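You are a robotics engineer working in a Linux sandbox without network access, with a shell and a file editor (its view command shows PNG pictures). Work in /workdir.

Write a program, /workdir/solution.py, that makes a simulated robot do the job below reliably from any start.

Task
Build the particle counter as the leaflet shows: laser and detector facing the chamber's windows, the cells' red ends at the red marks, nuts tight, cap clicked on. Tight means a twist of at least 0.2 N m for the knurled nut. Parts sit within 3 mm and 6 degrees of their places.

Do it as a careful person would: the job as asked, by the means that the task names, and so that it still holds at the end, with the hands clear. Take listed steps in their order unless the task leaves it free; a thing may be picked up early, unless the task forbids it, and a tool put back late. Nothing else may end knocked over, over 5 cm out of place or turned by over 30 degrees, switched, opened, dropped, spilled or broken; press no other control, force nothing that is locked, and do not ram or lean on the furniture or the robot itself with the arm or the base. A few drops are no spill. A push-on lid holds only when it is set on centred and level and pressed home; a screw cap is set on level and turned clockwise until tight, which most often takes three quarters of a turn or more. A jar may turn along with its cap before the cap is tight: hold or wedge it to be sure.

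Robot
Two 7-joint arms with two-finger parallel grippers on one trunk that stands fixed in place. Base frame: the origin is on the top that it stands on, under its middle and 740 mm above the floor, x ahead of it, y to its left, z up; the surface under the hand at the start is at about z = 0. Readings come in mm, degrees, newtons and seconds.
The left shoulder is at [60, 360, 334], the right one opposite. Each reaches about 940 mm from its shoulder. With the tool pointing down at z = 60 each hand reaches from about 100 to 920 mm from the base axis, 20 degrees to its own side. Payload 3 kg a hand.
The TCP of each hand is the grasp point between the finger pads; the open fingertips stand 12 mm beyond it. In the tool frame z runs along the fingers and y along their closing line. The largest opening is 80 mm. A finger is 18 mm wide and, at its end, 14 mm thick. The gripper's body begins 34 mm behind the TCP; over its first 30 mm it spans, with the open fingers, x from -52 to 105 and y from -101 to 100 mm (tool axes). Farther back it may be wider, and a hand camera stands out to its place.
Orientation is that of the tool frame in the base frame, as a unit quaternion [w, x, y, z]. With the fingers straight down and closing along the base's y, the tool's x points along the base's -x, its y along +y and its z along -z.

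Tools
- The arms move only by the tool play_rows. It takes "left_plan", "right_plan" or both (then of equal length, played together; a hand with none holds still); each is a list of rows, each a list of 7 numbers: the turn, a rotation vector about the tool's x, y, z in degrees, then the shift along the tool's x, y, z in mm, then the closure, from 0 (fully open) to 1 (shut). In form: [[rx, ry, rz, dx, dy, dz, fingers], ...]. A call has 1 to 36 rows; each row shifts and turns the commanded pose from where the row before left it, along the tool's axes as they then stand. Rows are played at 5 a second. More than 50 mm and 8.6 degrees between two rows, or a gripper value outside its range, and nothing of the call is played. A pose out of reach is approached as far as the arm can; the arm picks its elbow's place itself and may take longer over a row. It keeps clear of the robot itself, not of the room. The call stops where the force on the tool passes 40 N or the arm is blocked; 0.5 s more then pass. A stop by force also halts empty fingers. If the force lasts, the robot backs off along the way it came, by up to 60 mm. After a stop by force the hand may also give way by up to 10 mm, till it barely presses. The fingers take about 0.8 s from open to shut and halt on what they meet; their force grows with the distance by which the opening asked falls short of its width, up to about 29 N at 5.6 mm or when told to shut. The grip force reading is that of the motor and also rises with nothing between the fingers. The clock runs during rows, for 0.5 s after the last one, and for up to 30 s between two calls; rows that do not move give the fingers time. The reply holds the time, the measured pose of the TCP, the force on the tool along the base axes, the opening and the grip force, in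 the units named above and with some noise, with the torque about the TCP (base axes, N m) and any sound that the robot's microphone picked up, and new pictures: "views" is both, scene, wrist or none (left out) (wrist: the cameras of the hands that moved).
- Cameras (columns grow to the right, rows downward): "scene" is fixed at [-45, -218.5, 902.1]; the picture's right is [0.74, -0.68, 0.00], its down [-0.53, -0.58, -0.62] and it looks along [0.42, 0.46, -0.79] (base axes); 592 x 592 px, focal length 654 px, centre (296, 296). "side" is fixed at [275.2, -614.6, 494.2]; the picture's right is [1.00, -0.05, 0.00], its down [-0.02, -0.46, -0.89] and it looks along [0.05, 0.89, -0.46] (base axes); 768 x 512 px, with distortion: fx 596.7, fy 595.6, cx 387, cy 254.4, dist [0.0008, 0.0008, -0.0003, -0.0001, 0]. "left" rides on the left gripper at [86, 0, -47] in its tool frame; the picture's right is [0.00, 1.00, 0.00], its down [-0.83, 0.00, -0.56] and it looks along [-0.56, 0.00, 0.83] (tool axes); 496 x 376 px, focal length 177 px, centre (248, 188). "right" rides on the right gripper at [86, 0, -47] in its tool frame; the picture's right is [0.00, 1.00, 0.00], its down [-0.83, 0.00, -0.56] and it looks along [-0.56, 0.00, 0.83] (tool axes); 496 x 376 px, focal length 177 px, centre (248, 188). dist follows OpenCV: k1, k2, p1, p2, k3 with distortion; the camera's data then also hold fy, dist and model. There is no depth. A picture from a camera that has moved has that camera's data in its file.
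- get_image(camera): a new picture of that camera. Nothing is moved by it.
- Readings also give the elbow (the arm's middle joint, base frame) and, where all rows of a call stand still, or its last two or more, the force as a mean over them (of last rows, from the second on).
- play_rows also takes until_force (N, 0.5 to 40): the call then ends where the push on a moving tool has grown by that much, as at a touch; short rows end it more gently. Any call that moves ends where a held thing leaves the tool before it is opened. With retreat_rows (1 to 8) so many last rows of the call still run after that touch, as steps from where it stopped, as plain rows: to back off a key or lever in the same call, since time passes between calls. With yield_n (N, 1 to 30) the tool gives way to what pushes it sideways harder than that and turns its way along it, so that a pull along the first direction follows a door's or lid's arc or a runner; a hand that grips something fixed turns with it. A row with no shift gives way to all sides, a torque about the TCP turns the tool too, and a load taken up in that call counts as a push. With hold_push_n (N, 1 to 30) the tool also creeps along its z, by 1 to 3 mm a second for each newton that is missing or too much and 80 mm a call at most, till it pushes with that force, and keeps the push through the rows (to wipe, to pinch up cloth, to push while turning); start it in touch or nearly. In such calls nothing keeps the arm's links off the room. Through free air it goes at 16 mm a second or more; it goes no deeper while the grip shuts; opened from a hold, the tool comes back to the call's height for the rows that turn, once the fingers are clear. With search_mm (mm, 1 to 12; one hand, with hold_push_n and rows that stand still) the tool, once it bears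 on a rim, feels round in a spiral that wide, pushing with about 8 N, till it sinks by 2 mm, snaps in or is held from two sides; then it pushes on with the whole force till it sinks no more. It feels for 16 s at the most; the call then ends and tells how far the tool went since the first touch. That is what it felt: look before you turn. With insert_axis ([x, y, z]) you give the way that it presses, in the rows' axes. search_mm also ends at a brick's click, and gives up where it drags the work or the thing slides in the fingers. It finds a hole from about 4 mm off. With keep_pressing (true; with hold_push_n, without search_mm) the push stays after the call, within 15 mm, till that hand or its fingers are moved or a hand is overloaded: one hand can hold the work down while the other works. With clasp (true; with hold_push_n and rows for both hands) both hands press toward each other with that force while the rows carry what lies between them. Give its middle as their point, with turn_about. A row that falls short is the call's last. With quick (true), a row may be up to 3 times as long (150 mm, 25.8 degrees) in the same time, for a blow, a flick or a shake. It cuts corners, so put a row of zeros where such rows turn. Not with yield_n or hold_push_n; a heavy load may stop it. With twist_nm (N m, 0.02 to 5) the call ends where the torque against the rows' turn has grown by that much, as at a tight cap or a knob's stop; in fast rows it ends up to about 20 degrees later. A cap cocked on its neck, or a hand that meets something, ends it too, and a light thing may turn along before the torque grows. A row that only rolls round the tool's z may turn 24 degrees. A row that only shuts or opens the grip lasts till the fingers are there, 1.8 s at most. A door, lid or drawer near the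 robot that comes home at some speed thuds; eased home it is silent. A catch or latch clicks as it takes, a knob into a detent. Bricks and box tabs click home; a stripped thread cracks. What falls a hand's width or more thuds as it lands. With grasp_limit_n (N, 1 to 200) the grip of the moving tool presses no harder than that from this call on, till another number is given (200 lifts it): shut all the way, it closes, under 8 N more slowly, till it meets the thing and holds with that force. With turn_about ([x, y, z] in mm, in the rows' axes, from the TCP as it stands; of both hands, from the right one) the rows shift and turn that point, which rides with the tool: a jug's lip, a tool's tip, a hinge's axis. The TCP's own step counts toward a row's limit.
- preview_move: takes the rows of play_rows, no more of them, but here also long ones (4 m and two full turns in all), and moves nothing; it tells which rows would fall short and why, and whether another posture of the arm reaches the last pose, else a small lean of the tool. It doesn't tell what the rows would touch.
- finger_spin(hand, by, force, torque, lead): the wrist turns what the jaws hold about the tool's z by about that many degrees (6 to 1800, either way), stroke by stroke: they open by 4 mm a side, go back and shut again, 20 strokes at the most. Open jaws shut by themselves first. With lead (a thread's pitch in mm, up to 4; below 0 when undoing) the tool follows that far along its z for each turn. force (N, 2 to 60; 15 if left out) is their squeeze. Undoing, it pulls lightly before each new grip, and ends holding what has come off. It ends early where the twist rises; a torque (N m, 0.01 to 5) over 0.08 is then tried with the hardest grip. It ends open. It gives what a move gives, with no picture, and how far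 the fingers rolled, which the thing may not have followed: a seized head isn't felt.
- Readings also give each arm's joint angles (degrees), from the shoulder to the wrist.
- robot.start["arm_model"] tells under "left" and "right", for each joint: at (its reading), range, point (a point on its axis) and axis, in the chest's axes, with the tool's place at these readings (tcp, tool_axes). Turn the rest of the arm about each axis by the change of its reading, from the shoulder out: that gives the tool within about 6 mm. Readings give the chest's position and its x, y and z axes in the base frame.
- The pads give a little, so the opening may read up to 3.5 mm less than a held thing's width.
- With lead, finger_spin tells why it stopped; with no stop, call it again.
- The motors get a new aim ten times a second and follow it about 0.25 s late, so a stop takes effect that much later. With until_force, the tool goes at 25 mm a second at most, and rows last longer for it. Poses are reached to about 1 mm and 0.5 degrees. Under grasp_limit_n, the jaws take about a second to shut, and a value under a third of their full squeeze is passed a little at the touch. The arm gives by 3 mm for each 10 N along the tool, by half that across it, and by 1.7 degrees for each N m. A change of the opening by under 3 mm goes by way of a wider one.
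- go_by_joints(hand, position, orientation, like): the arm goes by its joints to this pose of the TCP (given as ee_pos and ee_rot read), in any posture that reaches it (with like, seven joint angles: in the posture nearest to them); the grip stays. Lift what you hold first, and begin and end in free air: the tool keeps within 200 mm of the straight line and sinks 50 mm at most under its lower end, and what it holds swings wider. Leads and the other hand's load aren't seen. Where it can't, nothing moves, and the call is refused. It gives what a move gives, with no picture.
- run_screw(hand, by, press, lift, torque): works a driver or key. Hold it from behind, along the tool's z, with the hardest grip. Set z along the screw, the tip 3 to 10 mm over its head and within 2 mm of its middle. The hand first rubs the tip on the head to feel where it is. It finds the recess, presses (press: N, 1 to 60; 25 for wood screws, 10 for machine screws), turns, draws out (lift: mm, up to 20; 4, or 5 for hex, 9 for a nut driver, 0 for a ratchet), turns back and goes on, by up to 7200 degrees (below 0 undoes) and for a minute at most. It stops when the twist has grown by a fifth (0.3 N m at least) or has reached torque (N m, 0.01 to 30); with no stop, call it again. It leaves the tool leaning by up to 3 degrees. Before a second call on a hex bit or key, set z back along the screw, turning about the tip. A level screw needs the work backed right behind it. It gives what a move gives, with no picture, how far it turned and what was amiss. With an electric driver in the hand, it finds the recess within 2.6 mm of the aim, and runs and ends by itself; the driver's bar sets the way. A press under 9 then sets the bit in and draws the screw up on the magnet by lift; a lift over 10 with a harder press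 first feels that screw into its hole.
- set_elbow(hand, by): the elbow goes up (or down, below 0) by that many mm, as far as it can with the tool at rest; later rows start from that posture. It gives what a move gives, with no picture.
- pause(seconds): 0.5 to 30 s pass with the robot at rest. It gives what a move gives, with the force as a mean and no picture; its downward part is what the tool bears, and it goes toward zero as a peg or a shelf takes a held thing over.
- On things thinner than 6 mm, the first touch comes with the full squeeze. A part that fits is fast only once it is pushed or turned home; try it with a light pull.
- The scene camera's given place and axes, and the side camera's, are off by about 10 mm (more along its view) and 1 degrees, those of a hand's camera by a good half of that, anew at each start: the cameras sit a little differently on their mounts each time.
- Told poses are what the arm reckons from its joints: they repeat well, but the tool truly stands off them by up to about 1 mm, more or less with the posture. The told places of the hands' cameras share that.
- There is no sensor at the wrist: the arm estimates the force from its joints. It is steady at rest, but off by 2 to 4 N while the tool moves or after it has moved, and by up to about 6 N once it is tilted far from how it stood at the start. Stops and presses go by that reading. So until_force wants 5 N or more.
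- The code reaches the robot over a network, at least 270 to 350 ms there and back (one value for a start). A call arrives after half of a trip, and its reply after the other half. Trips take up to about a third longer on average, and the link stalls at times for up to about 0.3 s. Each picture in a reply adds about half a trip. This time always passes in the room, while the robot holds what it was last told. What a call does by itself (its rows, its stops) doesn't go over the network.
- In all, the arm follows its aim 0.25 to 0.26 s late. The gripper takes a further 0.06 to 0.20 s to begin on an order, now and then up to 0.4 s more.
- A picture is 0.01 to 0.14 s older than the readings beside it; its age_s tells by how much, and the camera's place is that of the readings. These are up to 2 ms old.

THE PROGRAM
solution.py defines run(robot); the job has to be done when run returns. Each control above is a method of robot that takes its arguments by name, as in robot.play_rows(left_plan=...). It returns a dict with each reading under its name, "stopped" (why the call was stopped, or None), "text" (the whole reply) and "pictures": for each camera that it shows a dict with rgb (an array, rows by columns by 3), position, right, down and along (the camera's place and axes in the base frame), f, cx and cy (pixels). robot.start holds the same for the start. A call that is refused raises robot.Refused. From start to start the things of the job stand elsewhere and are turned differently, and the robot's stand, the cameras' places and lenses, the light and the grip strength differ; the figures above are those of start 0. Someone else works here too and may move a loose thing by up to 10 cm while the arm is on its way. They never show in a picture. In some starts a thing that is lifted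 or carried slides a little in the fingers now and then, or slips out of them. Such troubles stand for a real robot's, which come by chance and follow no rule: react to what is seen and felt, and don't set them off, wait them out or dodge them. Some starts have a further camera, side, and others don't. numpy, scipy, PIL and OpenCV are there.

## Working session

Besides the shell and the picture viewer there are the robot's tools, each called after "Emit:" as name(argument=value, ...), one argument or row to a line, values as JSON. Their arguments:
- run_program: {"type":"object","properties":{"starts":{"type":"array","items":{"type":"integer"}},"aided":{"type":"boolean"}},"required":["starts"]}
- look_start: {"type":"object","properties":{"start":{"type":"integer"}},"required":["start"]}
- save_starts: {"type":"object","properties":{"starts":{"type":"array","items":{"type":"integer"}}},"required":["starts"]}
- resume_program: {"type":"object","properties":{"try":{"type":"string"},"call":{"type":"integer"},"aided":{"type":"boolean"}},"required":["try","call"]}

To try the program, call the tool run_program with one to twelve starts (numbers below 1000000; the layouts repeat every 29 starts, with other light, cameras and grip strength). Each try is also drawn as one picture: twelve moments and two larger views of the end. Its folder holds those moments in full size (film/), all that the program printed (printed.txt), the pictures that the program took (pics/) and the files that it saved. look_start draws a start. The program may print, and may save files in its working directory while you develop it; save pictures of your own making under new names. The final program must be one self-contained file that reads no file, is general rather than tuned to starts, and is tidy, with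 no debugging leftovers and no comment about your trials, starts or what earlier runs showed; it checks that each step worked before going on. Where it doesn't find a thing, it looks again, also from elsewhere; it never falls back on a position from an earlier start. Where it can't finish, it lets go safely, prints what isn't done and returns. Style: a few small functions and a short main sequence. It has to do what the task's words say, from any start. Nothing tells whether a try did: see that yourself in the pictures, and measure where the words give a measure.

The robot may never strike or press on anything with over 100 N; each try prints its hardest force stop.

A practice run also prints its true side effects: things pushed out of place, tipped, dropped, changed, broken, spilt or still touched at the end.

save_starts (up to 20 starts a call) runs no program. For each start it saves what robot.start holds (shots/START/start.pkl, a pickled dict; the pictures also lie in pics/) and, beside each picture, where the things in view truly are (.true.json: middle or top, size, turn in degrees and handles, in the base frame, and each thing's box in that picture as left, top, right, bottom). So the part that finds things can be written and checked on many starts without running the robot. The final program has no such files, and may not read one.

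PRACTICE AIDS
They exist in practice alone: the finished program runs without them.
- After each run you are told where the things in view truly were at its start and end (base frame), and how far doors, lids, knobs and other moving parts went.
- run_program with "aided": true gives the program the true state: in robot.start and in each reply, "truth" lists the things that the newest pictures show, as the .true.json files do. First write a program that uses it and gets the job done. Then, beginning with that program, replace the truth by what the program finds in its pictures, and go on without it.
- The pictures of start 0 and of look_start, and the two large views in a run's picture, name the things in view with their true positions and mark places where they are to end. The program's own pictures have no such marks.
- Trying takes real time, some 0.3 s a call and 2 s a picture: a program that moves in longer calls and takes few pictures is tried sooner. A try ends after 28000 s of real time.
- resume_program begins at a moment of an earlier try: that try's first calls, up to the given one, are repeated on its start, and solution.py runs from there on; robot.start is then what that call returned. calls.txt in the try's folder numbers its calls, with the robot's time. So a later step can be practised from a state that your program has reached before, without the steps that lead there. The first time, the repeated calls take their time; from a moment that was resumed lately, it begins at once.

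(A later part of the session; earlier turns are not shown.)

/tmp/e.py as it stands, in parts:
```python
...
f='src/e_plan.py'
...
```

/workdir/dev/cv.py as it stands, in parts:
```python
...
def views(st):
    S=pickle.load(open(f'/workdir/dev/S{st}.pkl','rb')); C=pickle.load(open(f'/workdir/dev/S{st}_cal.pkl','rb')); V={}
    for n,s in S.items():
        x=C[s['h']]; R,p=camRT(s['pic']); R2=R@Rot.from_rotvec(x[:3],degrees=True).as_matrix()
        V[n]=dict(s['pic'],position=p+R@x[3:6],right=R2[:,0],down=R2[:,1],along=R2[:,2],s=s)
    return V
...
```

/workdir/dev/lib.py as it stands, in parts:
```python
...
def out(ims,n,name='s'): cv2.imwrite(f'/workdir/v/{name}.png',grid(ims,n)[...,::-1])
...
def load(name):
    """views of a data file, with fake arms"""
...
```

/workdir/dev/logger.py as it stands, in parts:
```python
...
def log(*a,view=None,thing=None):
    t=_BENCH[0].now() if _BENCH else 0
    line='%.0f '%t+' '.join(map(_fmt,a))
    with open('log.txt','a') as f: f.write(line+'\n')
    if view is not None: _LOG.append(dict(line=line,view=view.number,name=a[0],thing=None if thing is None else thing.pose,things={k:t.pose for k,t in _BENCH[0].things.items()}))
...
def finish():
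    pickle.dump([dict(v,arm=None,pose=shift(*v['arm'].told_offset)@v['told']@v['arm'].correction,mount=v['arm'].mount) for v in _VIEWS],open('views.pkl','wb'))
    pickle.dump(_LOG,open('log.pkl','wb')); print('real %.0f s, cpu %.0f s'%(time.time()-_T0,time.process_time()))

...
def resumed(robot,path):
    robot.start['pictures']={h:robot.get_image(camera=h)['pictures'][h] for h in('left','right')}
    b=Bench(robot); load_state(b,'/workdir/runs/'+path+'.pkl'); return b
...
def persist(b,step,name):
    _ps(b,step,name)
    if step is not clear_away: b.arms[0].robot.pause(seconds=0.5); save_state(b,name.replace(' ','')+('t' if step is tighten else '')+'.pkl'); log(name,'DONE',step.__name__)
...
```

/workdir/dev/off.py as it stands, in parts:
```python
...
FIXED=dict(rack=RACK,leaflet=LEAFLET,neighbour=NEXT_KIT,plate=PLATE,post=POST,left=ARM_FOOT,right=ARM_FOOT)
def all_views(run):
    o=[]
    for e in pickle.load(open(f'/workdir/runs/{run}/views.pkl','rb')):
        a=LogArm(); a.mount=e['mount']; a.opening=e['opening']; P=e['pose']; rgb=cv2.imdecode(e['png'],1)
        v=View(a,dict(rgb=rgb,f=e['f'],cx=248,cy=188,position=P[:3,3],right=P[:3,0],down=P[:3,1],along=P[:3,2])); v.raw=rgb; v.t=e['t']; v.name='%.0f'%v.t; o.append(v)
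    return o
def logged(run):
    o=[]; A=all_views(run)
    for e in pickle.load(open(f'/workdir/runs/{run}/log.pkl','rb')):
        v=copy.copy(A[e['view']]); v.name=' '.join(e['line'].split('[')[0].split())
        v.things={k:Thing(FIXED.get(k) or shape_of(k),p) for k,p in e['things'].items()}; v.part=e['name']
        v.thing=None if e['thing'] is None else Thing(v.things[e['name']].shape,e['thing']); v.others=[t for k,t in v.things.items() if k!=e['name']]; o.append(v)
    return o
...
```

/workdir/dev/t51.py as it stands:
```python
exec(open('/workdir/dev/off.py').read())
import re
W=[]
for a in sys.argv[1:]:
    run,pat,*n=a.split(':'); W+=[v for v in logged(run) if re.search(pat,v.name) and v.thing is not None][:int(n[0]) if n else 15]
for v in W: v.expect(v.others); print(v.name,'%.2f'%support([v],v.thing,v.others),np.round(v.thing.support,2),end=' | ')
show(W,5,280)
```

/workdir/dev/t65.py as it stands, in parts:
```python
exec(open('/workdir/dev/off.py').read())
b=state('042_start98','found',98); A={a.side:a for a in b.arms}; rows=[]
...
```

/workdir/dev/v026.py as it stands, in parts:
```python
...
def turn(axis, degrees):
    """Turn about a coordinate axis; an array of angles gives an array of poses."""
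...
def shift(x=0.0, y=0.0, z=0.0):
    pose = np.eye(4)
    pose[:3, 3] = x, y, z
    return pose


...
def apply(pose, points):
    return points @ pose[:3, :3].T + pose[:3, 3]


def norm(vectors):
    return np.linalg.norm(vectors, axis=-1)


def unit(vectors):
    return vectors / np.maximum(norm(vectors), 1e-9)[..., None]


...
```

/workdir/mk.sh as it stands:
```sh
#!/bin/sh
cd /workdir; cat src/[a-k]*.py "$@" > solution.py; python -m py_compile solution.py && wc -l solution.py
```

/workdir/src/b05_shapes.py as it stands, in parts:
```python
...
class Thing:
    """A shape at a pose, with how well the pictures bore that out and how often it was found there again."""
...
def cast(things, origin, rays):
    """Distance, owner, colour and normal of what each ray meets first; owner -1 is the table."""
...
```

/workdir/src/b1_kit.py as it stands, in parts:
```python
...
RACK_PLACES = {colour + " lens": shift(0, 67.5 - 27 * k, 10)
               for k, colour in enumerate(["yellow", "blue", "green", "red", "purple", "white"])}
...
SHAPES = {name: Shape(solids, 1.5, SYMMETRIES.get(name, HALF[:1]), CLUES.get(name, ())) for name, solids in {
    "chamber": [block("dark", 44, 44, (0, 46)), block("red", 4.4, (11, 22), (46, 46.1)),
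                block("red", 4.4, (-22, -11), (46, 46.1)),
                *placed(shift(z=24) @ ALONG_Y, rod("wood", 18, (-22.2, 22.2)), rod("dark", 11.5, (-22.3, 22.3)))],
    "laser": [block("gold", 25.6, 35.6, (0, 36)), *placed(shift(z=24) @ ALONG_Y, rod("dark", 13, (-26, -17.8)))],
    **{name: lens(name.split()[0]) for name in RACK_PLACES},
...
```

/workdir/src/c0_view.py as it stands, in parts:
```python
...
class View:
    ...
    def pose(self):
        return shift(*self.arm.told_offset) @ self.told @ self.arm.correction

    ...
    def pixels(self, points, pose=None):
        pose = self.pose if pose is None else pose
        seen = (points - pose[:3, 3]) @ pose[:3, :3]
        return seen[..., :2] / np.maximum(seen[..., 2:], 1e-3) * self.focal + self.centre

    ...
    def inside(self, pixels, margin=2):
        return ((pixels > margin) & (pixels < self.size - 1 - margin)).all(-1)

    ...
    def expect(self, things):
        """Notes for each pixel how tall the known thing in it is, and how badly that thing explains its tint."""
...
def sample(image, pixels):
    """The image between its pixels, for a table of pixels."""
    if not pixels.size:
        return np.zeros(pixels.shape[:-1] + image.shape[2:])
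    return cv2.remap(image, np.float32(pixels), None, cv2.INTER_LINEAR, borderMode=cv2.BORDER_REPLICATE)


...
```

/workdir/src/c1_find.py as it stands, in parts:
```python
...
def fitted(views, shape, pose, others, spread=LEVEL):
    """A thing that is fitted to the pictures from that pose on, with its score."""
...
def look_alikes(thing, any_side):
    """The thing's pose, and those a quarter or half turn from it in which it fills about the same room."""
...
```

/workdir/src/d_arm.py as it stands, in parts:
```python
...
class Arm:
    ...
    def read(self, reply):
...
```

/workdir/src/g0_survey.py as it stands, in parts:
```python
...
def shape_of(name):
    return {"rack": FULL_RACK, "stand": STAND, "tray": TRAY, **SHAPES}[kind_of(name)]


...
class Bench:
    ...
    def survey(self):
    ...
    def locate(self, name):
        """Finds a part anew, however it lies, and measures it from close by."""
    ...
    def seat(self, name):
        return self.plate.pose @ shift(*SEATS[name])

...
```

View /workdir/v/s.png

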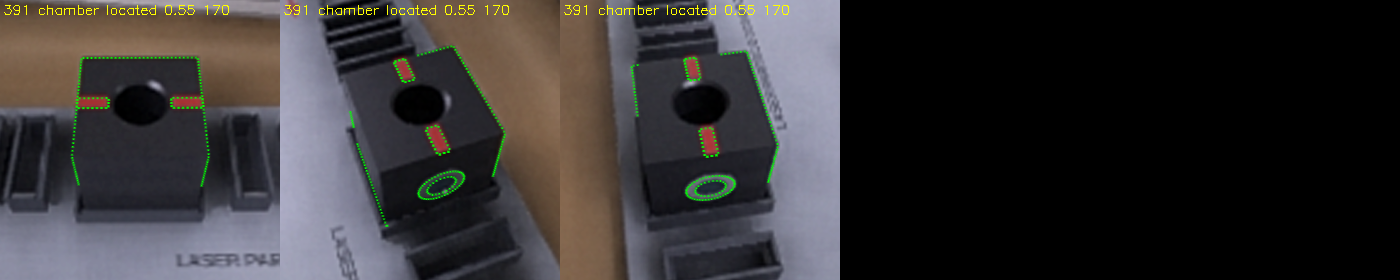

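```bash
cd /workdir && awk '$2>372 && $2<402' runs/042_start98/calls.txt | tr '\n' ';'; cat runs/043_start98/calls.txt | sed -n '113,124p' | tr '\n' ';'; cat > dev/main2.py <<'E'
def run(robot):
    b=resumed(robot,'042_start98/survey')
    try:
        print([(a.opening,a.pose[:3,3].round()) for a in b.arms])
        b.things['chamber'].pose=b.seat('chamber'); b.arms[0].closure=0.9
        b.locate('chamber')
        persist(b,install,'chamber')
    except Exception: traceback.print_exc(-3)
    finally: finish()
E
./mk.sh dev/logger.py dev/main2.py
```

```text
119 372.7 s play_rows;120 377.3 s go_by_joints;121 378.4 s play_rows;122 381.4 s go_by_joints;123 382.6 s play_rows;124 387.9 s go_by_joints;125 389.0 s play_rows;126 396.4 s play_rows;127 399.9 s go_by_joints;128 400.9 s play_rows;113 361.5 s go_by_joints;114 362.9 s go_by_joints;115 364.0 s play_rows;116 365.8 s play_rows;117 369.4 s play_rows;118 369.8 s get_image;119 370.3 s get_image;120 371.7 s play_rows;121 373.4 s play_rows;122 375.1 s play_rows;123 379.8 s go_by_joints;124 380.8 s play_rows;1957 solution.py
```

Emit:
resume_program(
  try="runs/042_start98",
  call=121,
)

```text
start 98: the program ran to its end; ended at 573 s after 74 calls; force stops 0; side effects: pc chamber is still touched; picture: runs/044_start98/film.png
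truly, at the start (base frame, mm): focusing lens middle [352.0, 616.0, 31.0], turned -89.0 degrees; aperture plate middle [352.0, 562.0, 31.0], turned -89.0 degrees; shaping lens middle [353.0, 508.0, 31.0], turned -89.0 degrees; beam stop middle [351.0, 643.0, 31.0], turned -89.0 degrees; collecting lens middle [353.0, 535.0, 31.0], turned -89.0 degrees; detector plate middle [352.0, 589.0, 31.0], turned -89.0 degrees; laser module middle [425.0, 464.0, 18.0], turned -166.0 degrees; scattering chamber middle [98.0, 493.0, 23.0], turned -24.0 degrees; sheath sleeve middle [234.0, 590.0, 12.0], turned 174.0 degrees; sample jet middle [224.0, 248.0, 20.0], turned 149.0 degrees; exhaust capsule middle [427.0, 563.0, 28.0], turned 84.0 degrees; air pump middle [545.0, -30.0, 22.0], turned -165.0 degrees; battery cell middle [121.0, 7.0, 9.0], turned -65.0 degrees; battery cell middle [347.0, 19.0, 16.0], turned 115.0 degrees; spacer sleeve middle [474.0, 423.0, 7.0], turned 73.0 degrees; spacer sleeve middle [304.0, 429.0, 7.0], turned -144.0 degrees
truly, at the end (base frame, mm): focusing lens middle [352.0, 616.0, 31.0], turned -89.0 degrees; aperture plate middle [352.0, 562.0, 31.0], turned -89.0 degrees; shaping lens middle [353.0, 508.0, 31.0], turned -89.0 degrees; beam stop middle [351.0, 643.0, 31.0], turned -89.0 degrees; collecting lens middle [353.0, 535.0, 31.0], turned -89.0 degrees; detector plate middle [352.0, 589.0, 31.0], turned -89.0 degrees; laser module middle [425.0, 464.0, 18.0], turned -166.0 degrees; scattering chamber middle [612.0, 561.0, 137.0], turned 169.0 degrees; sample jet middle [224.0, 248.0, 20.0], turned 149.0 degrees; exhaust capsule middle [427.0, 563.0, 28.0], turned 84.0 degrees; air pump middle [545.0, -30.0, 22.0], turned -165.0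 degrees; battery cell middle [121.0, 7.0, 9.0], turned -65.0 degrees; battery cell middle [347.0, 19.0, 16.0], turned 115.0 degrees; spacer sleeve middle [474.0, 423.0, 7.0], turned 73.0 degrees; spacer sleeve middle [304.0, 429.0, 7.0], turned -144.0 degrees; display board middle [428.0, -127.0, 7.0], turned 161.0 degrees
[(43.9, array([410., 233., 130.])), (79.9, array([ 352., -360.,  705.]))]
Traceback (most recent call last):
  File "solution.py", line 1954, in run
    b.locate('chamber')
    ~~~~~~~~^^^^^^^^^^^
  File "solution.py", line 1453, in locate
    raise Trouble("the %s was not found" % name)
<run_path>.Trouble: the chamber was not found
real 194 s, cpu 30 s
```

```bash
cd /workdir && ./mk.sh dev/logger.py
```

```text
1948 solution.py
```

Emit:
run_program(
  starts=[126,127,101,103,106,110],
)

```text
start 126: the program ran to its end; ended at 2025 s after 779 calls; force stops 0; side effects: none; picture: runs/045_start126/film.png
truly, at the start (base frame, mm): focusing lens middle [301.0, 305.0, 31.0], turned -107.0 degrees; aperture plate middle [286.0, 253.0, 31.0], turned -107.0 degrees; shaping lens middle [270.0, 201.0, 31.0], turned -107.0 degrees; beam stop middle [309.0, 331.0, 31.0], turned -107.0 degrees; collecting lens middle [278.0, 227.0, 31.0], turned -107.0 degrees; detector plate middle [293.0, 279.0, 31.0], turned -107.0 degrees; laser module middle [416.0, 368.0, 18.0], turned 19.0 degrees; scattering chamber middle [205.0, 403.0, 23.0], turned 104.0 degrees; sheath sleeve middle [114.0, 40.0, 12.0], turned -24.0 degrees; sample jet middle [397.0, 119.0, 28.0], turned -99.0 degrees; exhaust capsule middle [143.0, 214.0, 28.0], turned 55.0 degrees; air pump middle [391.0, -208.0, 22.0], turned -172.0 degrees; battery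 cell middle [295.0, -175.0, 14.0], turned 100.0 degrees; battery cell middle [101.0, -200.0, 16.0], turned 74.0 degrees; spacer sleeve middle [218.0, -184.0, 7.0], turned -17.0 degrees; spacer sleeve middle [289.0, -358.0, 7.0], turned 100.0 degrees
truly, at the end (base frame, mm): focusing lens middle [370.0, 78.0, 29.0], turned -90.0 degrees; aperture plate middle [370.0, 56.0, 29.0], turned -90.0 degrees; shaping lens middle [370.0, 34.0, 29.0], turned -89.0 degrees; beam stop middle [370.0, -56.0, 29.0], turned -90.0 degrees; collecting lens middle [370.0, -82.0, 29.0], turned -90.0 degrees; detector plate middle [370.0, -111.0, 29.0], turned -90.0 degrees; laser module middle [370.0, 114.0, 26.0], turned -90.0 degrees; scattering chamber middle [370.0, -11.0, 31.0], turned -90.0 degrees; sheath sleeve middle [370.0, -11.0, 54.0], turned -39.0 degrees; sample jet middle [370.0, -11.0, 71.0], turned -175.0 degrees; exhaust capsule middle [277.0, -2.0, 36.0], turned -35.0 degrees; air pump middle [277.0, 40.0, 30.0], turned -90.0 degrees; battery cell middle [295.0, 106.0, 17.0], turned -90.0 degrees; battery cell middle [259.0, 106.0, 17.0], turned -90.0 degrees; spacer sleeve middle [277.0, -52.0, 15.0], turned 28.0 degrees; spacer sleeve middle [277.0, -128.0, 15.0], turned 100.0 degrees
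real 1562 s, cpu 371 s

start 127: the program ran to its end; ended at 1650 s after 675 calls; force stops 0; side effects: none; picture: runs/045_start127/film.png
truly, at the start (base frame, mm): focusing lens middle [352.0, 616.0, 31.0], turned -89.0 degrees; aperture plate middle [352.0, 562.0, 31.0], turned -89.0 degrees; shaping lens middle [353.0, 508.0, 31.0], turned -89.0 degrees; beam stop middle [351.0, 643.0, 31.0], turned -89.0 degrees; collecting lens middle [353.0, 535.0, 31.0], turned -89.0 degrees; detector plate middle [352.0, 589.0, 31.0], turned -89.0 degrees; laser module middle [425.0, 464.0, 18.0], turned -166.0 degrees; sheath sleeve middle [234.0, 590.0, 12.0], turned 174.0 degrees; sample jet middle [224.0, 248.0, 20.0], turned 149.0 degrees; exhaust capsule middle [427.0, 563.0, 28.0], turned 84.0 degrees; air pump middle [545.0, -30.0, 22.0], turned -165.0 degrees; battery cell middle [121.0, 7.0, 9.0], turned -65.0 degrees; battery cell middle [347.0, 19.0, 16.0], turned 115.0 degrees; spacer sleeve middle [474.0, 423.0, 7.0], turned 73.0 degrees; spacer sleeve middle [304.0, 429.0, 7.0], turned -144.0 degrees; display board middle [428.0, -127.0, 7.0], turned 161.0 degrees
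truly, at the end (base frame, mm): focusing lens middle [420.0, 328.0, 29.0], turned -90.0 degrees; aperture plate middle [420.0, 306.0, 29.0], turned -90.0 degrees; shaping lens middle [420.0, 284.0, 29.0], turned 90.0 degrees; beam stop middle [420.0, 194.0, 29.0], turned -90.0 degrees; collecting lens middle [420.0, 168.0, 29.0], turned -90.0 degrees; detector plate middle [420.0, 138.0, 29.0], turned -90.0 degrees; laser module middle [420.0, 364.0, 26.0], turned -90.0 degrees; scattering chamber middle [420.0, 240.0, 31.0], turned -90.0 degrees; sheath sleeve middle [421.0, 240.0, 54.0], turned 102.0 degrees; sample jet middle [420.0, 240.0, 71.0], turned 119.0 degrees; exhaust capsule middle [327.0, 248.0, 36.0], turned 39.0 degrees; air pump middle [327.0, 290.0, 30.0], turned -90.0 degrees; battery cell middle [345.0, 358.0, 17.0], turned -90.0 degrees; battery cell middle [309.0, 358.0, 17.0], turned -90.0 degrees; spacer sleeve middle [327.0, 198.0, 15.0], turned 44.0 degrees; spacer sleeve middle [327.0, 123.0, 15.0], turned -158.0 degrees
real 1273 s, cpu 224 s

start 101: the program ran to its end; ended at 1753 s after 843 calls; force stops 0; side effects: none; picture: runs/045_start101/film.png
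truly, at the start (base frame, mm): focusing lens middle [307.0, 255.0, 31.0], turned -76.0 degrees; aperture plate middle [320.0, 202.0, 31.0], turned -76.0 degrees; shaping lens middle [334.0, 150.0, 31.0], turned -76.0 degrees; beam stop middle [300.0, 281.0, 31.0], turned -76.0 degrees; collecting lens middle [327.0, 176.0, 31.0], turned -76.0 degrees; detector plate middle [314.0, 229.0, 31.0], turned -76.0 degrees; laser module middle [199.0, 187.0, 18.0], turned 54.0 degrees; scattering chamber middle [55.0, 176.0, 23.0], turned -82.0 degrees; sheath sleeve middle [574.0, 212.0, 12.0], turned -40.0 degrees; sample jet middle [204.0, 312.0, 20.0], turned -77.0 degrees; exhaust capsule middle [145.0, -4.0, 28.0], turned -142.0 degrees; air pump middle [204.0, -45.0, 22.0], turned -152.0 degrees; battery cell middle [56.0, -127.0, 9.0], turned -81.0 degrees; battery cell middle [319.0, -268.0, 9.0], turned -83.0 degrees; spacer sleeve middle [413.0, 160.0, 7.0], turned 48.0 degrees; spacer sleeve middle [353.0, -258.0, 7.0], turned -1.0 degrees
truly, at the end (base frame, mm): focusing lens middle [420.0, 28.0, 29.0], turned -89.0 degrees; aperture plate middle [420.0, 6.0, 29.0], turned -90.0 degrees; shaping lens middle [420.0, -16.0, 29.0], turned -90.0 degrees; beam stop middle [420.0, -106.0, 29.0], turned -89.0 degrees; collecting lens middle [420.0, -132.0, 29.0], turned -89.0 degrees; detector plate middle [420.0, -162.0, 29.0], turned -90.0 degrees; laser module middle [420.0, 64.0, 26.0], turned -90.0 degrees; scattering chamber middle [420.0, -61.0, 31.0], turned -90.0 degrees; sheath sleeve middle [420.0, -61.0, 54.0], turned -118.0 degrees; sample jet middle [420.0, -61.0, 71.0], turned 178.0 degrees; exhaust capsule middle [327.0, -52.0, 36.0], turned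 -157.0 degrees; air pump middle [327.0, -10.0, 30.0], turned -91.0 degrees; battery cell middle [309.0, 56.0, 17.0], turned -90.0 degrees; battery cell middle [345.0, 56.0, 17.0], turned -90.0 degrees; spacer sleeve middle [327.0, -178.0, 15.0], turned -31.0 degrees; spacer sleeve middle [327.0, -102.0, 15.0], turned -16.0 degrees
real 1247 s, cpu 180 s

start 103: the program ran to its end; ended at 1493 s after 633 calls; force stops 0; side effects: none; picture: runs/045_start103/film.png
truly, at the start (base frame, mm): focusing lens middle [338.0, 266.0, 31.0], turned -108.0 degrees; aperture plate middle [321.0, 215.0, 31.0], turned -108.0 degrees; shaping lens middle [304.0, 163.0, 31.0], turned -108.0 degrees; beam stop middle [347.0, 292.0, 31.0], turned -108.0 degrees; collecting lens middle [313.0, 189.0, 31.0], turned -108.0 degrees; detector plate middle [330.0, 240.0, 31.0], turned -108.0 degrees; laser module middle [191.0, 264.0, 18.0], turned -96.0 degrees; scattering chamber middle [471.0, 172.0, 23.0], turned 2.0 degrees; sheath sleeve middle [124.0, 200.0, 12.0], turned -9.0 degrees; sample jet middle [402.0, -77.0, 28.0], turned -128.0 degrees; exhaust capsule middle [454.0, 84.0, 36.0], turned -36.0 degrees; air pump middle [505.0, -333.0, 22.0], turned 89.0 degrees; battery cell middle [220.0, -180.0, 9.0], turned -93.0 degrees; battery cell middle [278.0, -213.0, 9.0], turned 147.0 degrees; spacer sleeve middle [473.0, -129.0, 7.0], turned 141.0 degrees; spacer sleeve middle [70.0, 57.0, 7.0], turned 72.0 degrees
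truly, at the end (base frame, mm): focusing lens middle [420.0, 28.0, 29.0], turned -91.0 degrees; aperture plate middle [420.0, 6.0, 29.0], turned -90.0 degrees; shaping lens middle [420.0, -16.0, 29.0], turned 91.0 degrees; beam stop middle [420.0, -106.0, 29.0], turned -89.0 degrees; collecting lens middle [420.0, -132.0, 29.0], turned -89.0 degrees; detector plate middle [420.0, -162.0, 29.0], turned -90.0 degrees; laser module middle [420.0, 64.0, 26.0], turned -90.0 degrees; scattering chamber middle [420.0, -61.0, 31.0], turned -90.0 degrees; sheath sleeve middle [421.0, -62.0, 54.0], turned -99.0 degrees; sample jet middle [421.0, -62.0, 71.0], turned -99.0 degrees; exhaust capsule middle [327.0, -53.0, 36.0], turned -51.0 degrees; air pump middle [327.0, -10.0, 30.0], turned -90.0 degrees; battery cell middle [345.0, 57.0, 17.0], turned -90.0 degrees; battery cell middle [309.0, 56.0, 17.0], turned -90.0 degrees; spacer sleeve middle [327.0, -102.0, 15.0], turned 126.0 degrees; spacer sleeve middle [327.0, -178.0, 15.0], turned 112.0 degrees
real 1142 s, cpu 171 s

start 106: the program ran to its end; ended at 1405 s after 619 calls; force stops 0; side effects: none; picture: runs/045_start106/film.png
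truly, at the start (base frame, mm): focusing lens middle [326.0, 358.0, 31.0], turned -115.0 degrees; aperture plate middle [304.0, 309.0, 31.0], turned -115.0 degrees; shaping lens middle [281.0, 259.0, 31.0], turned -115.0 degrees; beam stop middle [337.0, 382.0, 31.0], turned -115.0 degrees; collecting lens middle [292.0, 284.0, 31.0], turned -115.0 degrees; detector plate middle [315.0, 333.0, 31.0], turned -115.0 degrees; laser module middle [284.0, 494.0, 18.0], turned 63.0 degrees; scattering chamber middle [135.0, 134.0, 23.0], turned 81.0 degrees; sheath sleeve middle [235.0, 58.0, 12.0], turned 57.0 degrees; sample jet middle [493.0, 117.0, 20.0], turned 9.0 degrees; exhaust capsule middle [453.0, -57.0, 36.0], turned -17.0 degrees; air pump middle [236.0, -163.0, 22.0], turned -94.0 degrees; battery cell middle [180.0, -231.0, 9.0], turned -179.0 degrees; battery cell middle [302.0, -274.0, 16.0], turned 76.0 degrees; spacer sleeve middle [329.0, -178.0, 7.0], turned 122.0 degrees; spacer sleeve middle [403.0, -165.0, 7.0], turned 40.0 degrees
truly, at the end (base frame, mm): focusing lens middle [420.0, 128.0, 29.0], turned -90.0 degrees; aperture plate middle [420.0, 106.0, 29.0], turned -90.0 degrees; shaping lens middle [420.0, 84.0, 29.0], turned -90.0 degrees; beam stop middle [420.0, -6.0, 29.0], turned -90.0 degrees; collecting lens middle [420.0, -32.0, 29.0], turned -90.0 degrees; detector plate middle [420.0, -62.0, 29.0], turned -89.0 degrees; laser module middle [420.0, 164.0, 26.0], turned -90.0 degrees; scattering chamber middle [420.0, 39.0, 31.0], turned 90.0 degrees; sheath sleeve middle [420.0, 39.0, 54.0], turned 43.0 degrees; sample jet middle [420.0, 39.0, 71.0], turned -7.0 degrees; exhaust capsule middle [327.0, 48.0, 36.0], turned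 -1.0 degrees; air pump middle [327.0, 90.0, 30.0], turned -90.0 degrees; battery cell middle [346.0, 156.0, 17.0], turned -90.0 degrees; battery cell middle [309.0, 156.0, 17.0], turned -90.0 degrees; spacer sleeve middle [327.0, -2.0, 15.0], turned 91.0 degrees; spacer sleeve middle [327.0, -78.0, 15.0], turned 25.0 degrees
real 1075 s, cpu 159 s

start 110: the program ran to its end; ended at 1607 s after 679 calls; force stops 0; side effects: none; picture: runs/045_start110/film.png
truly, at the start (base frame, mm): focusing lens middle [401.0, 414.0, 31.0], turned -93.0 degrees; aperture plate middle [398.0, 360.0, 31.0], turned -93.0 degrees; shaping lens middle [395.0, 306.0, 31.0], turned -93.0 degrees; beam stop middle [403.0, 441.0, 31.0], turned -93.0 degrees; collecting lens middle [397.0, 333.0, 31.0], turned -93.0 degrees; detector plate middle [400.0, 387.0, 31.0], turned -93.0 degrees; laser module middle [473.0, 275.0, 18.0], turned 167.0 degrees; scattering chamber middle [300.0, 411.0, 23.0], turned -98.0 degrees; sheath sleeve middle [485.0, 125.0, 12.0], turned 6.0 degrees; sample jet middle [162.0, 254.0, 20.0], turned 21.0 degrees; exhaust capsule middle [249.0, 271.0, 28.0], turned -83.0 degrees; air pump middle [468.0, -179.0, 22.0], turned 44.0 degrees; battery cell middle [106.0, -119.0, 9.0], turned 139.0 degrees; battery cell middle [292.0, -174.0, 16.0], turned 85.0 degrees; spacer sleeve middle [380.0, -153.0, 7.0], turned -139.0 degrees; spacer sleeve middle [353.0, 232.0, 7.0], turned -171.0 degrees
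truly, at the end (base frame, mm): focusing lens middle [420.0, 128.0, 29.0], turned -90.0 degrees; aperture plate middle [420.0, 106.0, 29.0], turned -90.0 degrees; shaping lens middle [420.0, 84.0, 29.0], turned -90.0 degrees; beam stop middle [420.0, -6.0, 29.0], turned 90.0 degrees; collecting lens middle [420.0, -32.0, 29.0], turned -89.0 degrees; detector plate middle [420.0, -62.0, 29.0], turned -90.0 degrees; laser module middle [420.0, 164.0, 26.0], turned -90.0 degrees; scattering chamber middle [420.0, 39.0, 31.0], turned -90.0 degrees; sheath sleeve middle [420.0, 39.0, 54.0], turned -9.0 degrees; sample jet middle [421.0, 39.0, 71.0], turned -54.0 degrees; exhaust capsule middle [327.0, 48.0, 36.0], turned -98.0 degrees; air pump middle [327.0, 90.0, 30.0], turned -90.0 degrees; battery cell middle [345.0, 157.0, 17.0], turned -90.0 degrees; battery cell middle [309.0, 156.0, 17.0], turned -90.0 degrees; spacer sleeve middle [327.0, -2.0, 15.0], turned -109.0 degrees; spacer sleeve middle [327.0, -78.0, 15.0], turned 113.0 degrees
real 1211 s, cpu 187 s
```

```bash
cd /workdir; dev/E runs/045_start126 runs/045_start127 runs/045_start101 runs/045_start103 runs/045_start106 runs/045_start110; cat > dev/t66.py <<'E'
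exec(open('/workdir/dev/off.py').read())
best={}
for run in ['045_start101','045_start106','042_start99','042_start96','042_start124','042_start93']:
    for v in logged(run):
        for name in RACK_PLACES:
            t=v.things[name]
            if v.part==name and 'in hand' in v.name: continue
            c=apply(t.pose,np.array([0,0,26.])); d=v.pose[:3,3]-c; f=unit(d)@t.pose[:3,Y]; side=np.sign(f*t.pose[Y,Y])
            pts=apply(t.pose,np.array([[x,4*np.sign(f),z] for x in(-8,0,8) for z in(18,26,34)],float)); px=v.pixels(pts)
            if not v.inside(px,20).all(): continue
            q=abs(f)/norm(d)**2
            if q>best.get((name,side),(0,))[0] and (v.cast([t]+[o for k,o in v.things.items() if k!=name],px)[1]==0).mean()>.75:
                w=copy.copy(v); w.thing=t; w.name='%s %d'%(name,side); best[name,side]=q,w
ims=[]
for k in sorted(best,key=lambda k:(k[1],k[0])):
    v=best[k][1]; c=v.pixels(v.thing.middle); r=int(30*v.focal/norm(v.pose[:3,3]-v.thing.middle)*1.2)
    im=cv2.resize(cv2.getRectSubPix(v.raw,(2*r,2*r),tuple(map(float,c))),(220,220),interpolation=cv2.INTER_CUBIC); cv2.putText(im,v.name,(3,14),0,.5,(255,255,0),1); ims.append(im)
out(ims,6)
E
rm -f v/s.png; python dev/t66.py
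```

```text
== runs/045_start126 refused 0
236 chamber TROUBLE Lost chamber|246 chamber no plan|279 chamber TROUBLE Lost chamber|296 chamber no plan|333 chamber TROUBLE Lost chamber|352 chamber no plan|397 chamber TROUBLE Lost chamber|414 chamber no plan|453 chamber TROUBLE Lost chamber|472 chamber no plan|514 chamber TROUBLE Lost chamber|532 chamber no plan|577 chamber TROUBLE Lost chamber|596 chamber no plan|684 chamber TROUBLE Lost chamber|
== runs/045_start127 refused 1
241 chamber not in the hand -44.00|241 chamber TROUBLE Lost chamber|259 chamber no plan|323 chamber TROUBLE Lost chamber|367 chamber not in the hand -44.00|367 chamber TROUBLE Lost chamber|788 cell 1 pressed sank [0.2 3.6 -0.2|1014 board SLID|1026 board pressed sank [0.3 2.9 -3.0|
== runs/045_start101 refused 0
377 purple lens not in the hand -34.00|377 purple lens TROUBLE Lost purple lens|422 purple lens not in the hand -34.00|422 purple lens TROUBLE Lost purple lens|477 purple lens pressed sank [0.6 0.7 -0.2|798 pump not in the hand -43.70|798 pump TROUBLE Lost pump|
== runs/045_start103 refused 2
261 laser TROUBLE Lost laser|432 green lens pressed sank [-0.2 0.7 -0.1|
== runs/045_start106 refused 2

== runs/045_start110 refused 0
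229 STOPPED right [59.0 52.0 7.0 74.0 -7.0 54.0 -20.0|229 white lens not in the hand -34.00|229 white lens TROUBLE Lost white lens|
```

View /workdir/v/s.png

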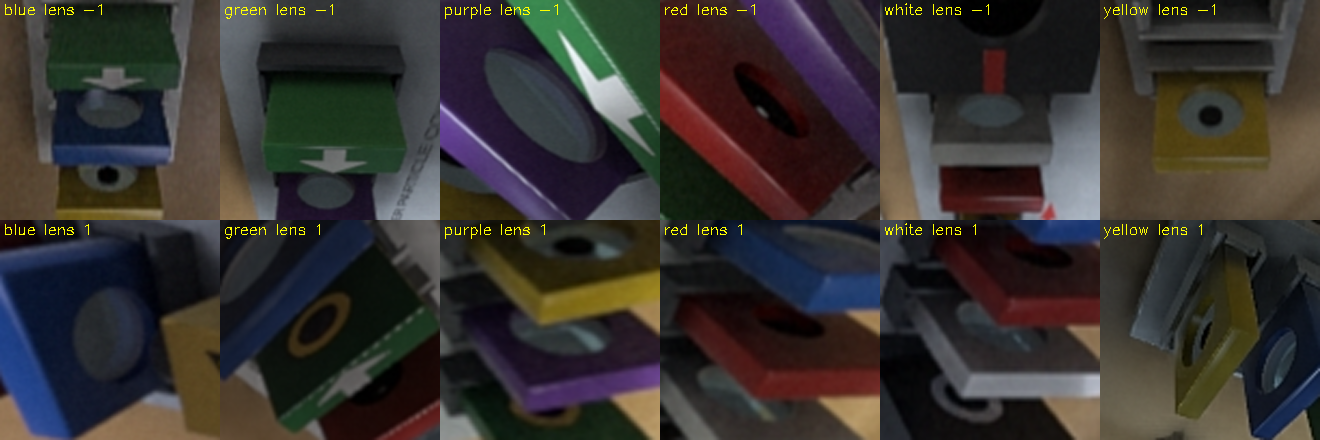

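```bash
cd /workdir && dev/L 045_start126 150 345 "surveyed\| shut \|^ " | cut -c1-110; echo; dev/L 045_start126 590 720 "surveyed\| shut \|^ " | cut -c1-110; echo; dev/L 045_start127 1000 1032 "^ "; rm -f v/s.png; python dev/t51.py "045_start126:chamber (seen|located):13" "045_start127:board in hand" >/dev/null
```

```text
180 cell 1 located 0.69 [295.2 -176.3 13.5] [0.1 -0.1 1.0]
180 jet plan right 0.17 0.35 0.33
191 jet seen 0.56 [0.3 0.2 0 0 0 -0.5]
194 jet right down None [-0.1 -0.1 -0.1 -0.1 0 -0.1] slant -1.00
201 jet in hand 0.17 0.20 0.22 [0.3 -0.1 -0.3 0 5.5 0]
206 jet lowered None [0.6 0.5 -0.2] [-0.8 -2.5 6.3] 
211 jet seen 0.39 [-0.2 0.1 0 0 0 0.3]
211 chamber plan left 0.65 5.82 4.98
236 chamber seen 0.17 [0.3 0.2 0 0 0 0]
236 chamber TROUBLE Lost chamber
246 chamber located 0.59 [202.0 403.7 22.0] [-1.0 0 0]
246 chamber no plan
246 chamber plan left 0.72 7.77 4.51
279 chamber seen -0.06 [0 2.5 42.3 177.5 0 0]
279 chamber TROUBLE Lost chamber
296 chamber located 0.63 [202.4 403.6 22.0] [1.0 0 0]
296 chamber no plan
296 chamber plan left 0.72 7.69 4.51
333 chamber seen -0.06 [0 -1.8 42.6 -178.1 0 0]
333 chamber TROUBLE Lost chamber

596 chamber located 0.60 [202.5 403.7 22.0] [1.0 0 0]
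596 chamber no plan
596 chamber plan left 0.72 7.64 4.51
641 chamber seen -0.07 [0 -2.3 43.0 -177.9 0 0]
641 chamber plan left 0.22 6.67 3.31
650 chamber seen -0.07 [0 -0.7 46.2 -179.1 0 0]
650 chamber plan left 0.72 7.40 4.51
659 chamber seen -0.10 [0 -0.3 0.2 -0.7 0 0]
663 chamber left down None [0 0.2 0.1 0.4 0.2 -0.2] slant -0.82
674 chamber in hand 0.01 0.07 0.10 [0.1 0.1 0.3 0.1 -3.1 0]
680 chamber lowered F [0.8 -0.1 0] [-1.5 1.5 -2.2] 
684 chamber seen 0.18 [0 -0.8 46.2 -179.5 0 0]
684 chamber TROUBLE Lost chamber
704 chamber located 0.60 [549.8 395.1 23.1] [0 0 1.0]
704 chamber plan left 0.00 0.04 0.22
714 chamber seen 0.78 [-0.3 0 0 0 0 0]
718 chamber left down None [0 0 0.1 0.1 -0.1 0] slant -1.00

1004 board seen 0.50 [-0.1 0.3 0 0 0 -0.1]
1007 board right down None [-0.3 -0.4 0 0 -0.1 0] slant -1.00
1009 board shut -0.10 [-0.2 -0.5 -0.2 0 -0.1 0] [-0.5 0.5 0.5]
1014 board in hand 0.06 0.07 0.22 [-1.6 0.5 8.1 0 -12.6 0.2]
1014 board SLID
1017 board in hand 0.23 0.28 0.28 [1.7 -0.1 0.1 0 0 0.1]
1022 board lowered F [0 -0.2 9.3] [0.2 -0.1 0.2] 
1026 board pressed it sank and bears again, or is held from [0.3 2.9 -3.0] [-2.2 -0.4 2.0] 
1030 board seen 0.39 [-0.1 0.6 0 0 0 0.1]
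1030 board DONE install
1030 nut 1 plan right 0.01 0.25 0.22
```

View /workdir/v/s.png

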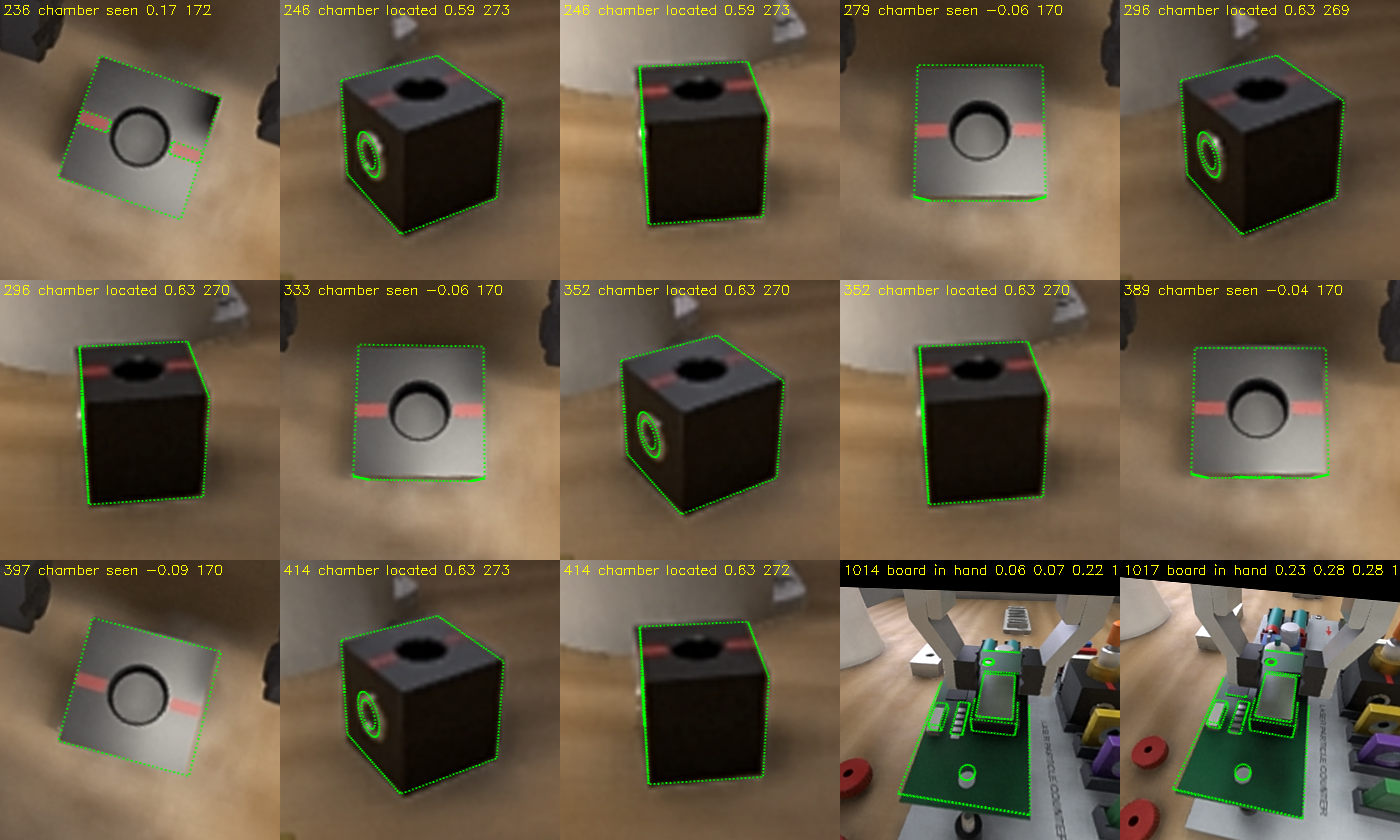

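```bash
cd /workdir && cat src/b00_colours.py | tail -32; cat > dev/t67.py <<'E'
exec(open('/workdir/dev/off.py').read())
G={}
for run in [f.split('/')[-2] for f in sorted(glob.glob('runs/03[4-9]_*/views.pkl')+glob.glob('runs/04*/views.pkl'))]:
    if 'chamber located' not in open(f'runs/{run}/log.txt').read(): continue
    for v in logged(run):
        if 'chamber located' in v.name and v.thing is not None: G.setdefault((run,v.name.split()[0]),[]).append(v)
pickle.dump(list(G),open('/tmp/g.pkl','wb'))
for k,W in G.items():
    oth=W[0].others; th=W[0].thing
    for v in W: v.expect(oth)
    T=[fitted(W,th.shape,p,oth) for p in look_alikes(th,True)]
    T.sort(key=lambda t:-t.score); up=[t for t in T if t.pose[Z,Z]>.9][0]
    print(k[0][:3]+k[0][9:],k[1],len(W),' '.join('%.2f%s'%(t.score,''.join('-0+'[int(round(a))+1] for a in t.pose[Z,:3])) for t in T[:3]),'| up %.2f'%up.score,np.round(up.support,2),np.round(T[0].support,2))
E
python dev/t67.py
```

```text
# Each material has a usual tint, a spread of its saturation and a spread of its brightness.

COLOURS = {
    "wood": (0.36, 0.045, 0, 0.05, 0.13), "grey": (0, 0, 0.07, 0.04, 0.16), "white": (0.06, 0.006, 0.1, 0.06, 0.17),
    "dark": (0.17, 0.015, -0.47, 0.18, 0.16), "red": (0.72, -0.32, -0.22, 0.23, 0.19),
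    "orange": (0.95, 0.07, -0.28, 0.23, 0.19), "gold": (0.73, 0.2, -0.15, 0.2, 0.18),
    "yellow": (0.68, 0.27, -0.1, 0.25, 0.18), "green": (-0.12, 0.37, -0.28, 0.17, 0.18),
    "teal": (-0.5, 0.29, -0.2, 0.22, 0.17), "blue": (-0.45, -0.07, -0.24, 0.21, 0.16),
    "purple": (-0.11, -0.3, -0.22, 0.13, 0.17), "navy": (-0.05, 0.14, -0.63, 0.13, 0.18),
    "bore": (0.15, 0.015, -0.5, 0.18, 0.16),
    "metal": (0.1, 0.008, 0.03, 0.11, 0.17), "any": (0, 0, 0, 1, 1),
}
COLOUR_NAMES = list(COLOURS)
WOOD, GREY, DARK, BORE, METAL, ANY = map(COLOUR_NAMES.index, ("wood", "grey", "dark", "bore", "metal", "any"))
TINTS, SATURATION_SPREAD, BRIGHTNESS_SPREAD = np.split(np.float32(list(COLOURS.values())), [3, 4], 1)
HUES = np.float32(unit(TINTS[:, :2] + (1e-3, 1e-4)))
SPREADS = np.c_[SATURATION_SPREAD, 0.02 + 0.09 * norm(TINTS[:, :2] - (0.2, 0)), BRIGHTNESS_SPREAD].astype(np.float32)
SPREADS[[COLOUR_NAMES.index("green"), COLOUR_NAMES.index("navy")], 1] = 0.13


def tint(rgb):
    return np.log(rgb + 6) @ np.float32([[0.7, -0.4, 0.15], [0, 0.8, 0.15], [-0.7, -0.4, 0.15]])


def strangeness(tints, colours):
    """Minus the log likelihood that the materials show these tints."""
    a, b, light = np.moveaxis(tints - TINTS[colours], -1, 0)
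    (cos, sin), spread = np.moveaxis(HUES[colours], -1, 0), np.moveaxis(SPREADS[colours], -1, 0)
    distance = ((a * cos + b * sin) / spread[0]) ** 2 + ((b * cos - a * sin) / spread[1]) ** 2 + (light / spread[2]) ** 2
    return 3.5 * np.log1p(distance / 4) + np.log(SPREADS.prod(1) / 1e-3)[colours]


034104 253 2 0.4900+ 0.4100- 0.4000- | up 0.49 [0.2  0.61] [0.2  0.61]
034104 286 2 0.4900+ 0.42-00 0.4100- | up 0.49 [0.19 0.62] [0.19 0.62]
034104 318 2 0.4900+ 0.4200- 0.42-00 | up 0.49 [0.21 0.61] [0.21 0.61]
034104 349 2 0.5100+ 0.4400- 0.42-00 | up 0.51 [0.2  0.64] [0.2  0.64]
034104 380 2 0.4800+ 0.4200- 0.42-00 | up 0.48 [0.18 0.61] [0.18 0.61]
034104 413 2 0.5000+ 0.4300- 0.41-00 | up 0.50 [0.19 0.63] [0.19 0.63]
034104 445 2 0.4800+ 0.4200- 0.38-00 | up 0.48 [0.16 0.62] [0.16 0.62]
034104 478 2 0.4700+ 0.42-00 0.4100- | up 0.47 [0.17 0.6 ] [0.17 0.6 ]
035104 248 2 0.5000+ 0.4300- 0.38-00 | up 0.50 [0.19 0.63] [0.19 0.63]
035105 179 2 0.4900+ 0.4400- 0.4300- | up 0.49 [0.15 0.63] [0.15 0.63]
035108 185 3 0.4900+ 0.4100- 0.3600- | up 0.49 [0.42 0.53] [0.42 0.53]
04187 270 3 0.6400+ 0.4800- 0.4100- | up 0.64 [0.34 0.76] [0.34 0.76]
04189 218 2 0.6100+ 0.5500- 0.4300- | up 0.61 [0.37 0.71] [0.37 0.71]
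04189 246 2 0.7100+ 0.6200- 0.57-00 | up 0.71 [0.47 0.81] [0.47 0.81]
04293 226 3 0.5600+ 0.5200- 0.4000- | up 0.56 [0.53 0.58] [0.53 0.58]
04293 266 3 -0.05-00 -0.0500- -0.07+00 | up -0.11 [-0.44  0.11] [-0.36  0.16]
04293 319 3 -0.030+0 -0.030+0 -0.040+0 | up -0.08 [-0.38  0.13] [-0.31  0.16]
04293 339 3 -0.0700- -0.080-0 -0.0800- | up -0.13 [-0.46  0.08] [-0.35  0.1 ]
04293 444 3 0.3200+ 0.2600- 0.2400- | up 0.32 [0.2  0.38] [0.2  0.38]
04298 389 3 0.6400- 0.48-00 0.4500+ | up 0.45 [0.36 0.49] [0.51 0.7 ]
04398 391 3 0.5500+ 0.3400- 0.3100- | up 0.55 [0.21 0.7 ] [0.21 0.7 ]
04498 392 3 0.0000- -0.00-00 -0.010+0 | up -0.03 [-0.25  0.06] [-0.09  0.04]
04498 437 3 0.02-00 0.0100- -0.01-00 | up -0.03 [-0.27  0.07] [-0.16  0.1 ]
04498 456 3 -0.0300- -0.03-00 -0.050+0 | up -0.07 [-0.3   0.03] [-0.18  0.04]
04498 547 3 0.11-00 0.11-00 0.1000- | up 0.02 [-0.05  0.13] [0.03 0.15]
04498 573 3 -0.0100- -0.01-00 -0.0200- | up -0.03 [-0.23  0.05] [-0.17  0.05]
045126 246 2 0.59-00 0.5300- 0.5300+ | up 0.53 [0.33 0.61] [0.37 0.69]
045126 296 2 0.63+00 0.5700- 0.5200+ | up 0.52 [0.29 0.62] [0.45 0.71]
045126 352 2 0.63+00 0.5800- 0.5200+ | up 0.52 [0.34 0.61] [0.46 0.7 ]
045126 414 2 0.63+00 0.5800- 0.5300+ | up 0.53 [0.33 0.61] [0.44 0.71]
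045126 472 2 0.62+00 0.5700- 0.5200+ | up 0.52 [0.31 0.61] [0.43 0.71]
045126 532 2 0.63+00 0.5700- 0.5200+ | up 0.52 [0.33 0.61] [0.46 0.7 ]
045126 596 2 0.60+00 0.5500- 0.5200+ | up 0.52 [0.3  0.61] [0.39 0.7 ]
045126 704 3 0.6000+ 0.5000- 0.4600- | up 0.60 [0.52 0.64] [0.52 0.64]
045127 259 3 0.7300- 0.55+00 0.5300+ | up 0.53 [0.44 0.56] [0.58 0.79]
045127 344 3 0.52-00 0.50-00 0.4900- | up 0.37 [0.35 0.38] [0.46 0.55]
045127 389 3 0.52-00 0.51-00 0.4700- | up 0.35 [0.37 0.34] [0.43 0.56]
```

```bash
cd /workdir && cat > dev/t68.py <<'E'
exec(open('/workdir/dev/off.py').read())
import multiprocessing as mp
MK=np.array([[(x,y,46) for y in (-19,-16.5,-14,14,16.5,19)] for x in (0,-9,9)],float)
def con(v,t,oth):
    pts=apply(t.pose,MK); px=v.pixels(pts); eye=v.pose[:3,3]-pts.mean((0,1))
    f=unit(eye)@t.pose[:3,Z]
    if f<.2 or not v.inside(px).all() or v.cast([t,*oth],px.reshape(-1,2))[1].any(): return None
    on,*b=sample(v.tints,px)[...,1].mean(1); return np.mean(b)-on,f,norm(eye)
def one(run):
    o=[]; A=all_views(run); L=logged(run); S=pickle.load(open(f'runs/{run}/survey.pkl','rb'))['things'] if os.path.exists(f'runs/{run}/survey.pkl') else None
    if S is None: return o
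    th=Thing(SHAPES['chamber'],S['chamber']); oth=[Thing(FIXED.get(k) or shape_of(k),p) for k,p in S.items() if k!='chamber']
    for v in A[:25]:
        for kind,p in (('true',th.pose),('turned',th.pose@turn(Z,90)),('side',th.pose@shift(z=23)@turn(Y,90)@shift(z=-23)),('side',th.pose@shift(z=23)@turn(Y,-90)@shift(z=-23))):
            c=con(v,Thing(th.shape,p),oth)
            if c: o.append((kind,run,*c))
    for v in L:
        if v.part=='chamber' and v.thing is not None and ('seen' in v.name or 'located' in v.name):
            c=con(v,v.thing,v.others)
            if c: o.append(('close',run+' '+v.name,*c))
    return o
import os
runs=[f.split('/')[-2] for f in sorted(glob.glob('runs/03[45]_*/views.pkl')+glob.glob('runs/04[0125]*/views.pkl'))]
with mp.Pool() as p: O=sum(p.map(one,runs,1),[])
for kind in ('true','turned','side','close'):
    for lo,hi in ((0,220),(220,300),(300,380),(380,600)):
        c=np.array([o[2] for o in O if o[0]==kind and lo<o[4]<=hi and o[3]>.35])
        if len(c): print(kind,lo,len(c),np.percentile(c,[0,5,50,95,100]).round(2))
print([(o[1][9:],round(o[2],2),round(o[3],1)) for o in O if o[0]=='close' and o[2]<.1])
E
time OMP_NUM_THREADS=1 python dev/t68.py
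```

```text
true 0 5 [0.19 0.19 0.2  0.28 0.29]
true 220 64 [0.11 0.17 0.29 0.37 0.37]
true 300 34 [0.14 0.16 0.26 0.35 0.37]
true 380 30 [0.08 0.11 0.23 0.28 0.31]
turned 0 5 [0.   0.   0.   0.01 0.01]
turned 220 62 [-0.02 -0.01 -0.    0.01  0.01]
turned 300 34 [-0.01 -0.01 -0.    0.02  0.03]
turned 380 27 [-0.02 -0.02  0.    0.01  0.01]
side 220 27 [-0.03 -0.02  0.    0.01  0.02]
side 300 36 [-0.03 -0.02 -0.    0.01  0.01]
side 380 21 [-0.01 -0.01  0.    0.02  0.02]
close 0 109 [-0.01  0.    0.3   0.4   0.41]
close 220 12 [0.12 0.12 0.14 0.25 0.28]
close 300 1 [0.06 0.06 0.06 0.06 0.06]
[('105 158 chamber seen -0.25', np.float32(-0.0), np.float64(1.0)), ('89 202 chamber seen -0.22', np.float32(-0.0), np.float64(0.6)), ('89 218 chamber located', np.float32(0.06), np.float64(0.4)), ('93 266 chamber located', np.float32(0.02), np.float64(0.5)), ('93 266 chamber located', np.float32(0.0), np.float64(0.9)), ('98 389 chamber located', np.float32(-0.01), np.float64(0.7)), ('98 389 chamber located', np.float32(0.0), np.float64(0.8)), ('98 401 chamber seen 0.64', np.float32(-0.0), np.float64(0.7)), ('98 421 chamber seen 0.27', np.float32(0.0), np.float64(0.7)), ('127 344 chamber located 0.52', np.float32(0.08), np.float64(0.2)), ('127 389 chamber located 0.52', np.float32(0.08), np.float64(0.2))]
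real	1m15.469s
user	1m42.029s
sys	0m22.093s
```

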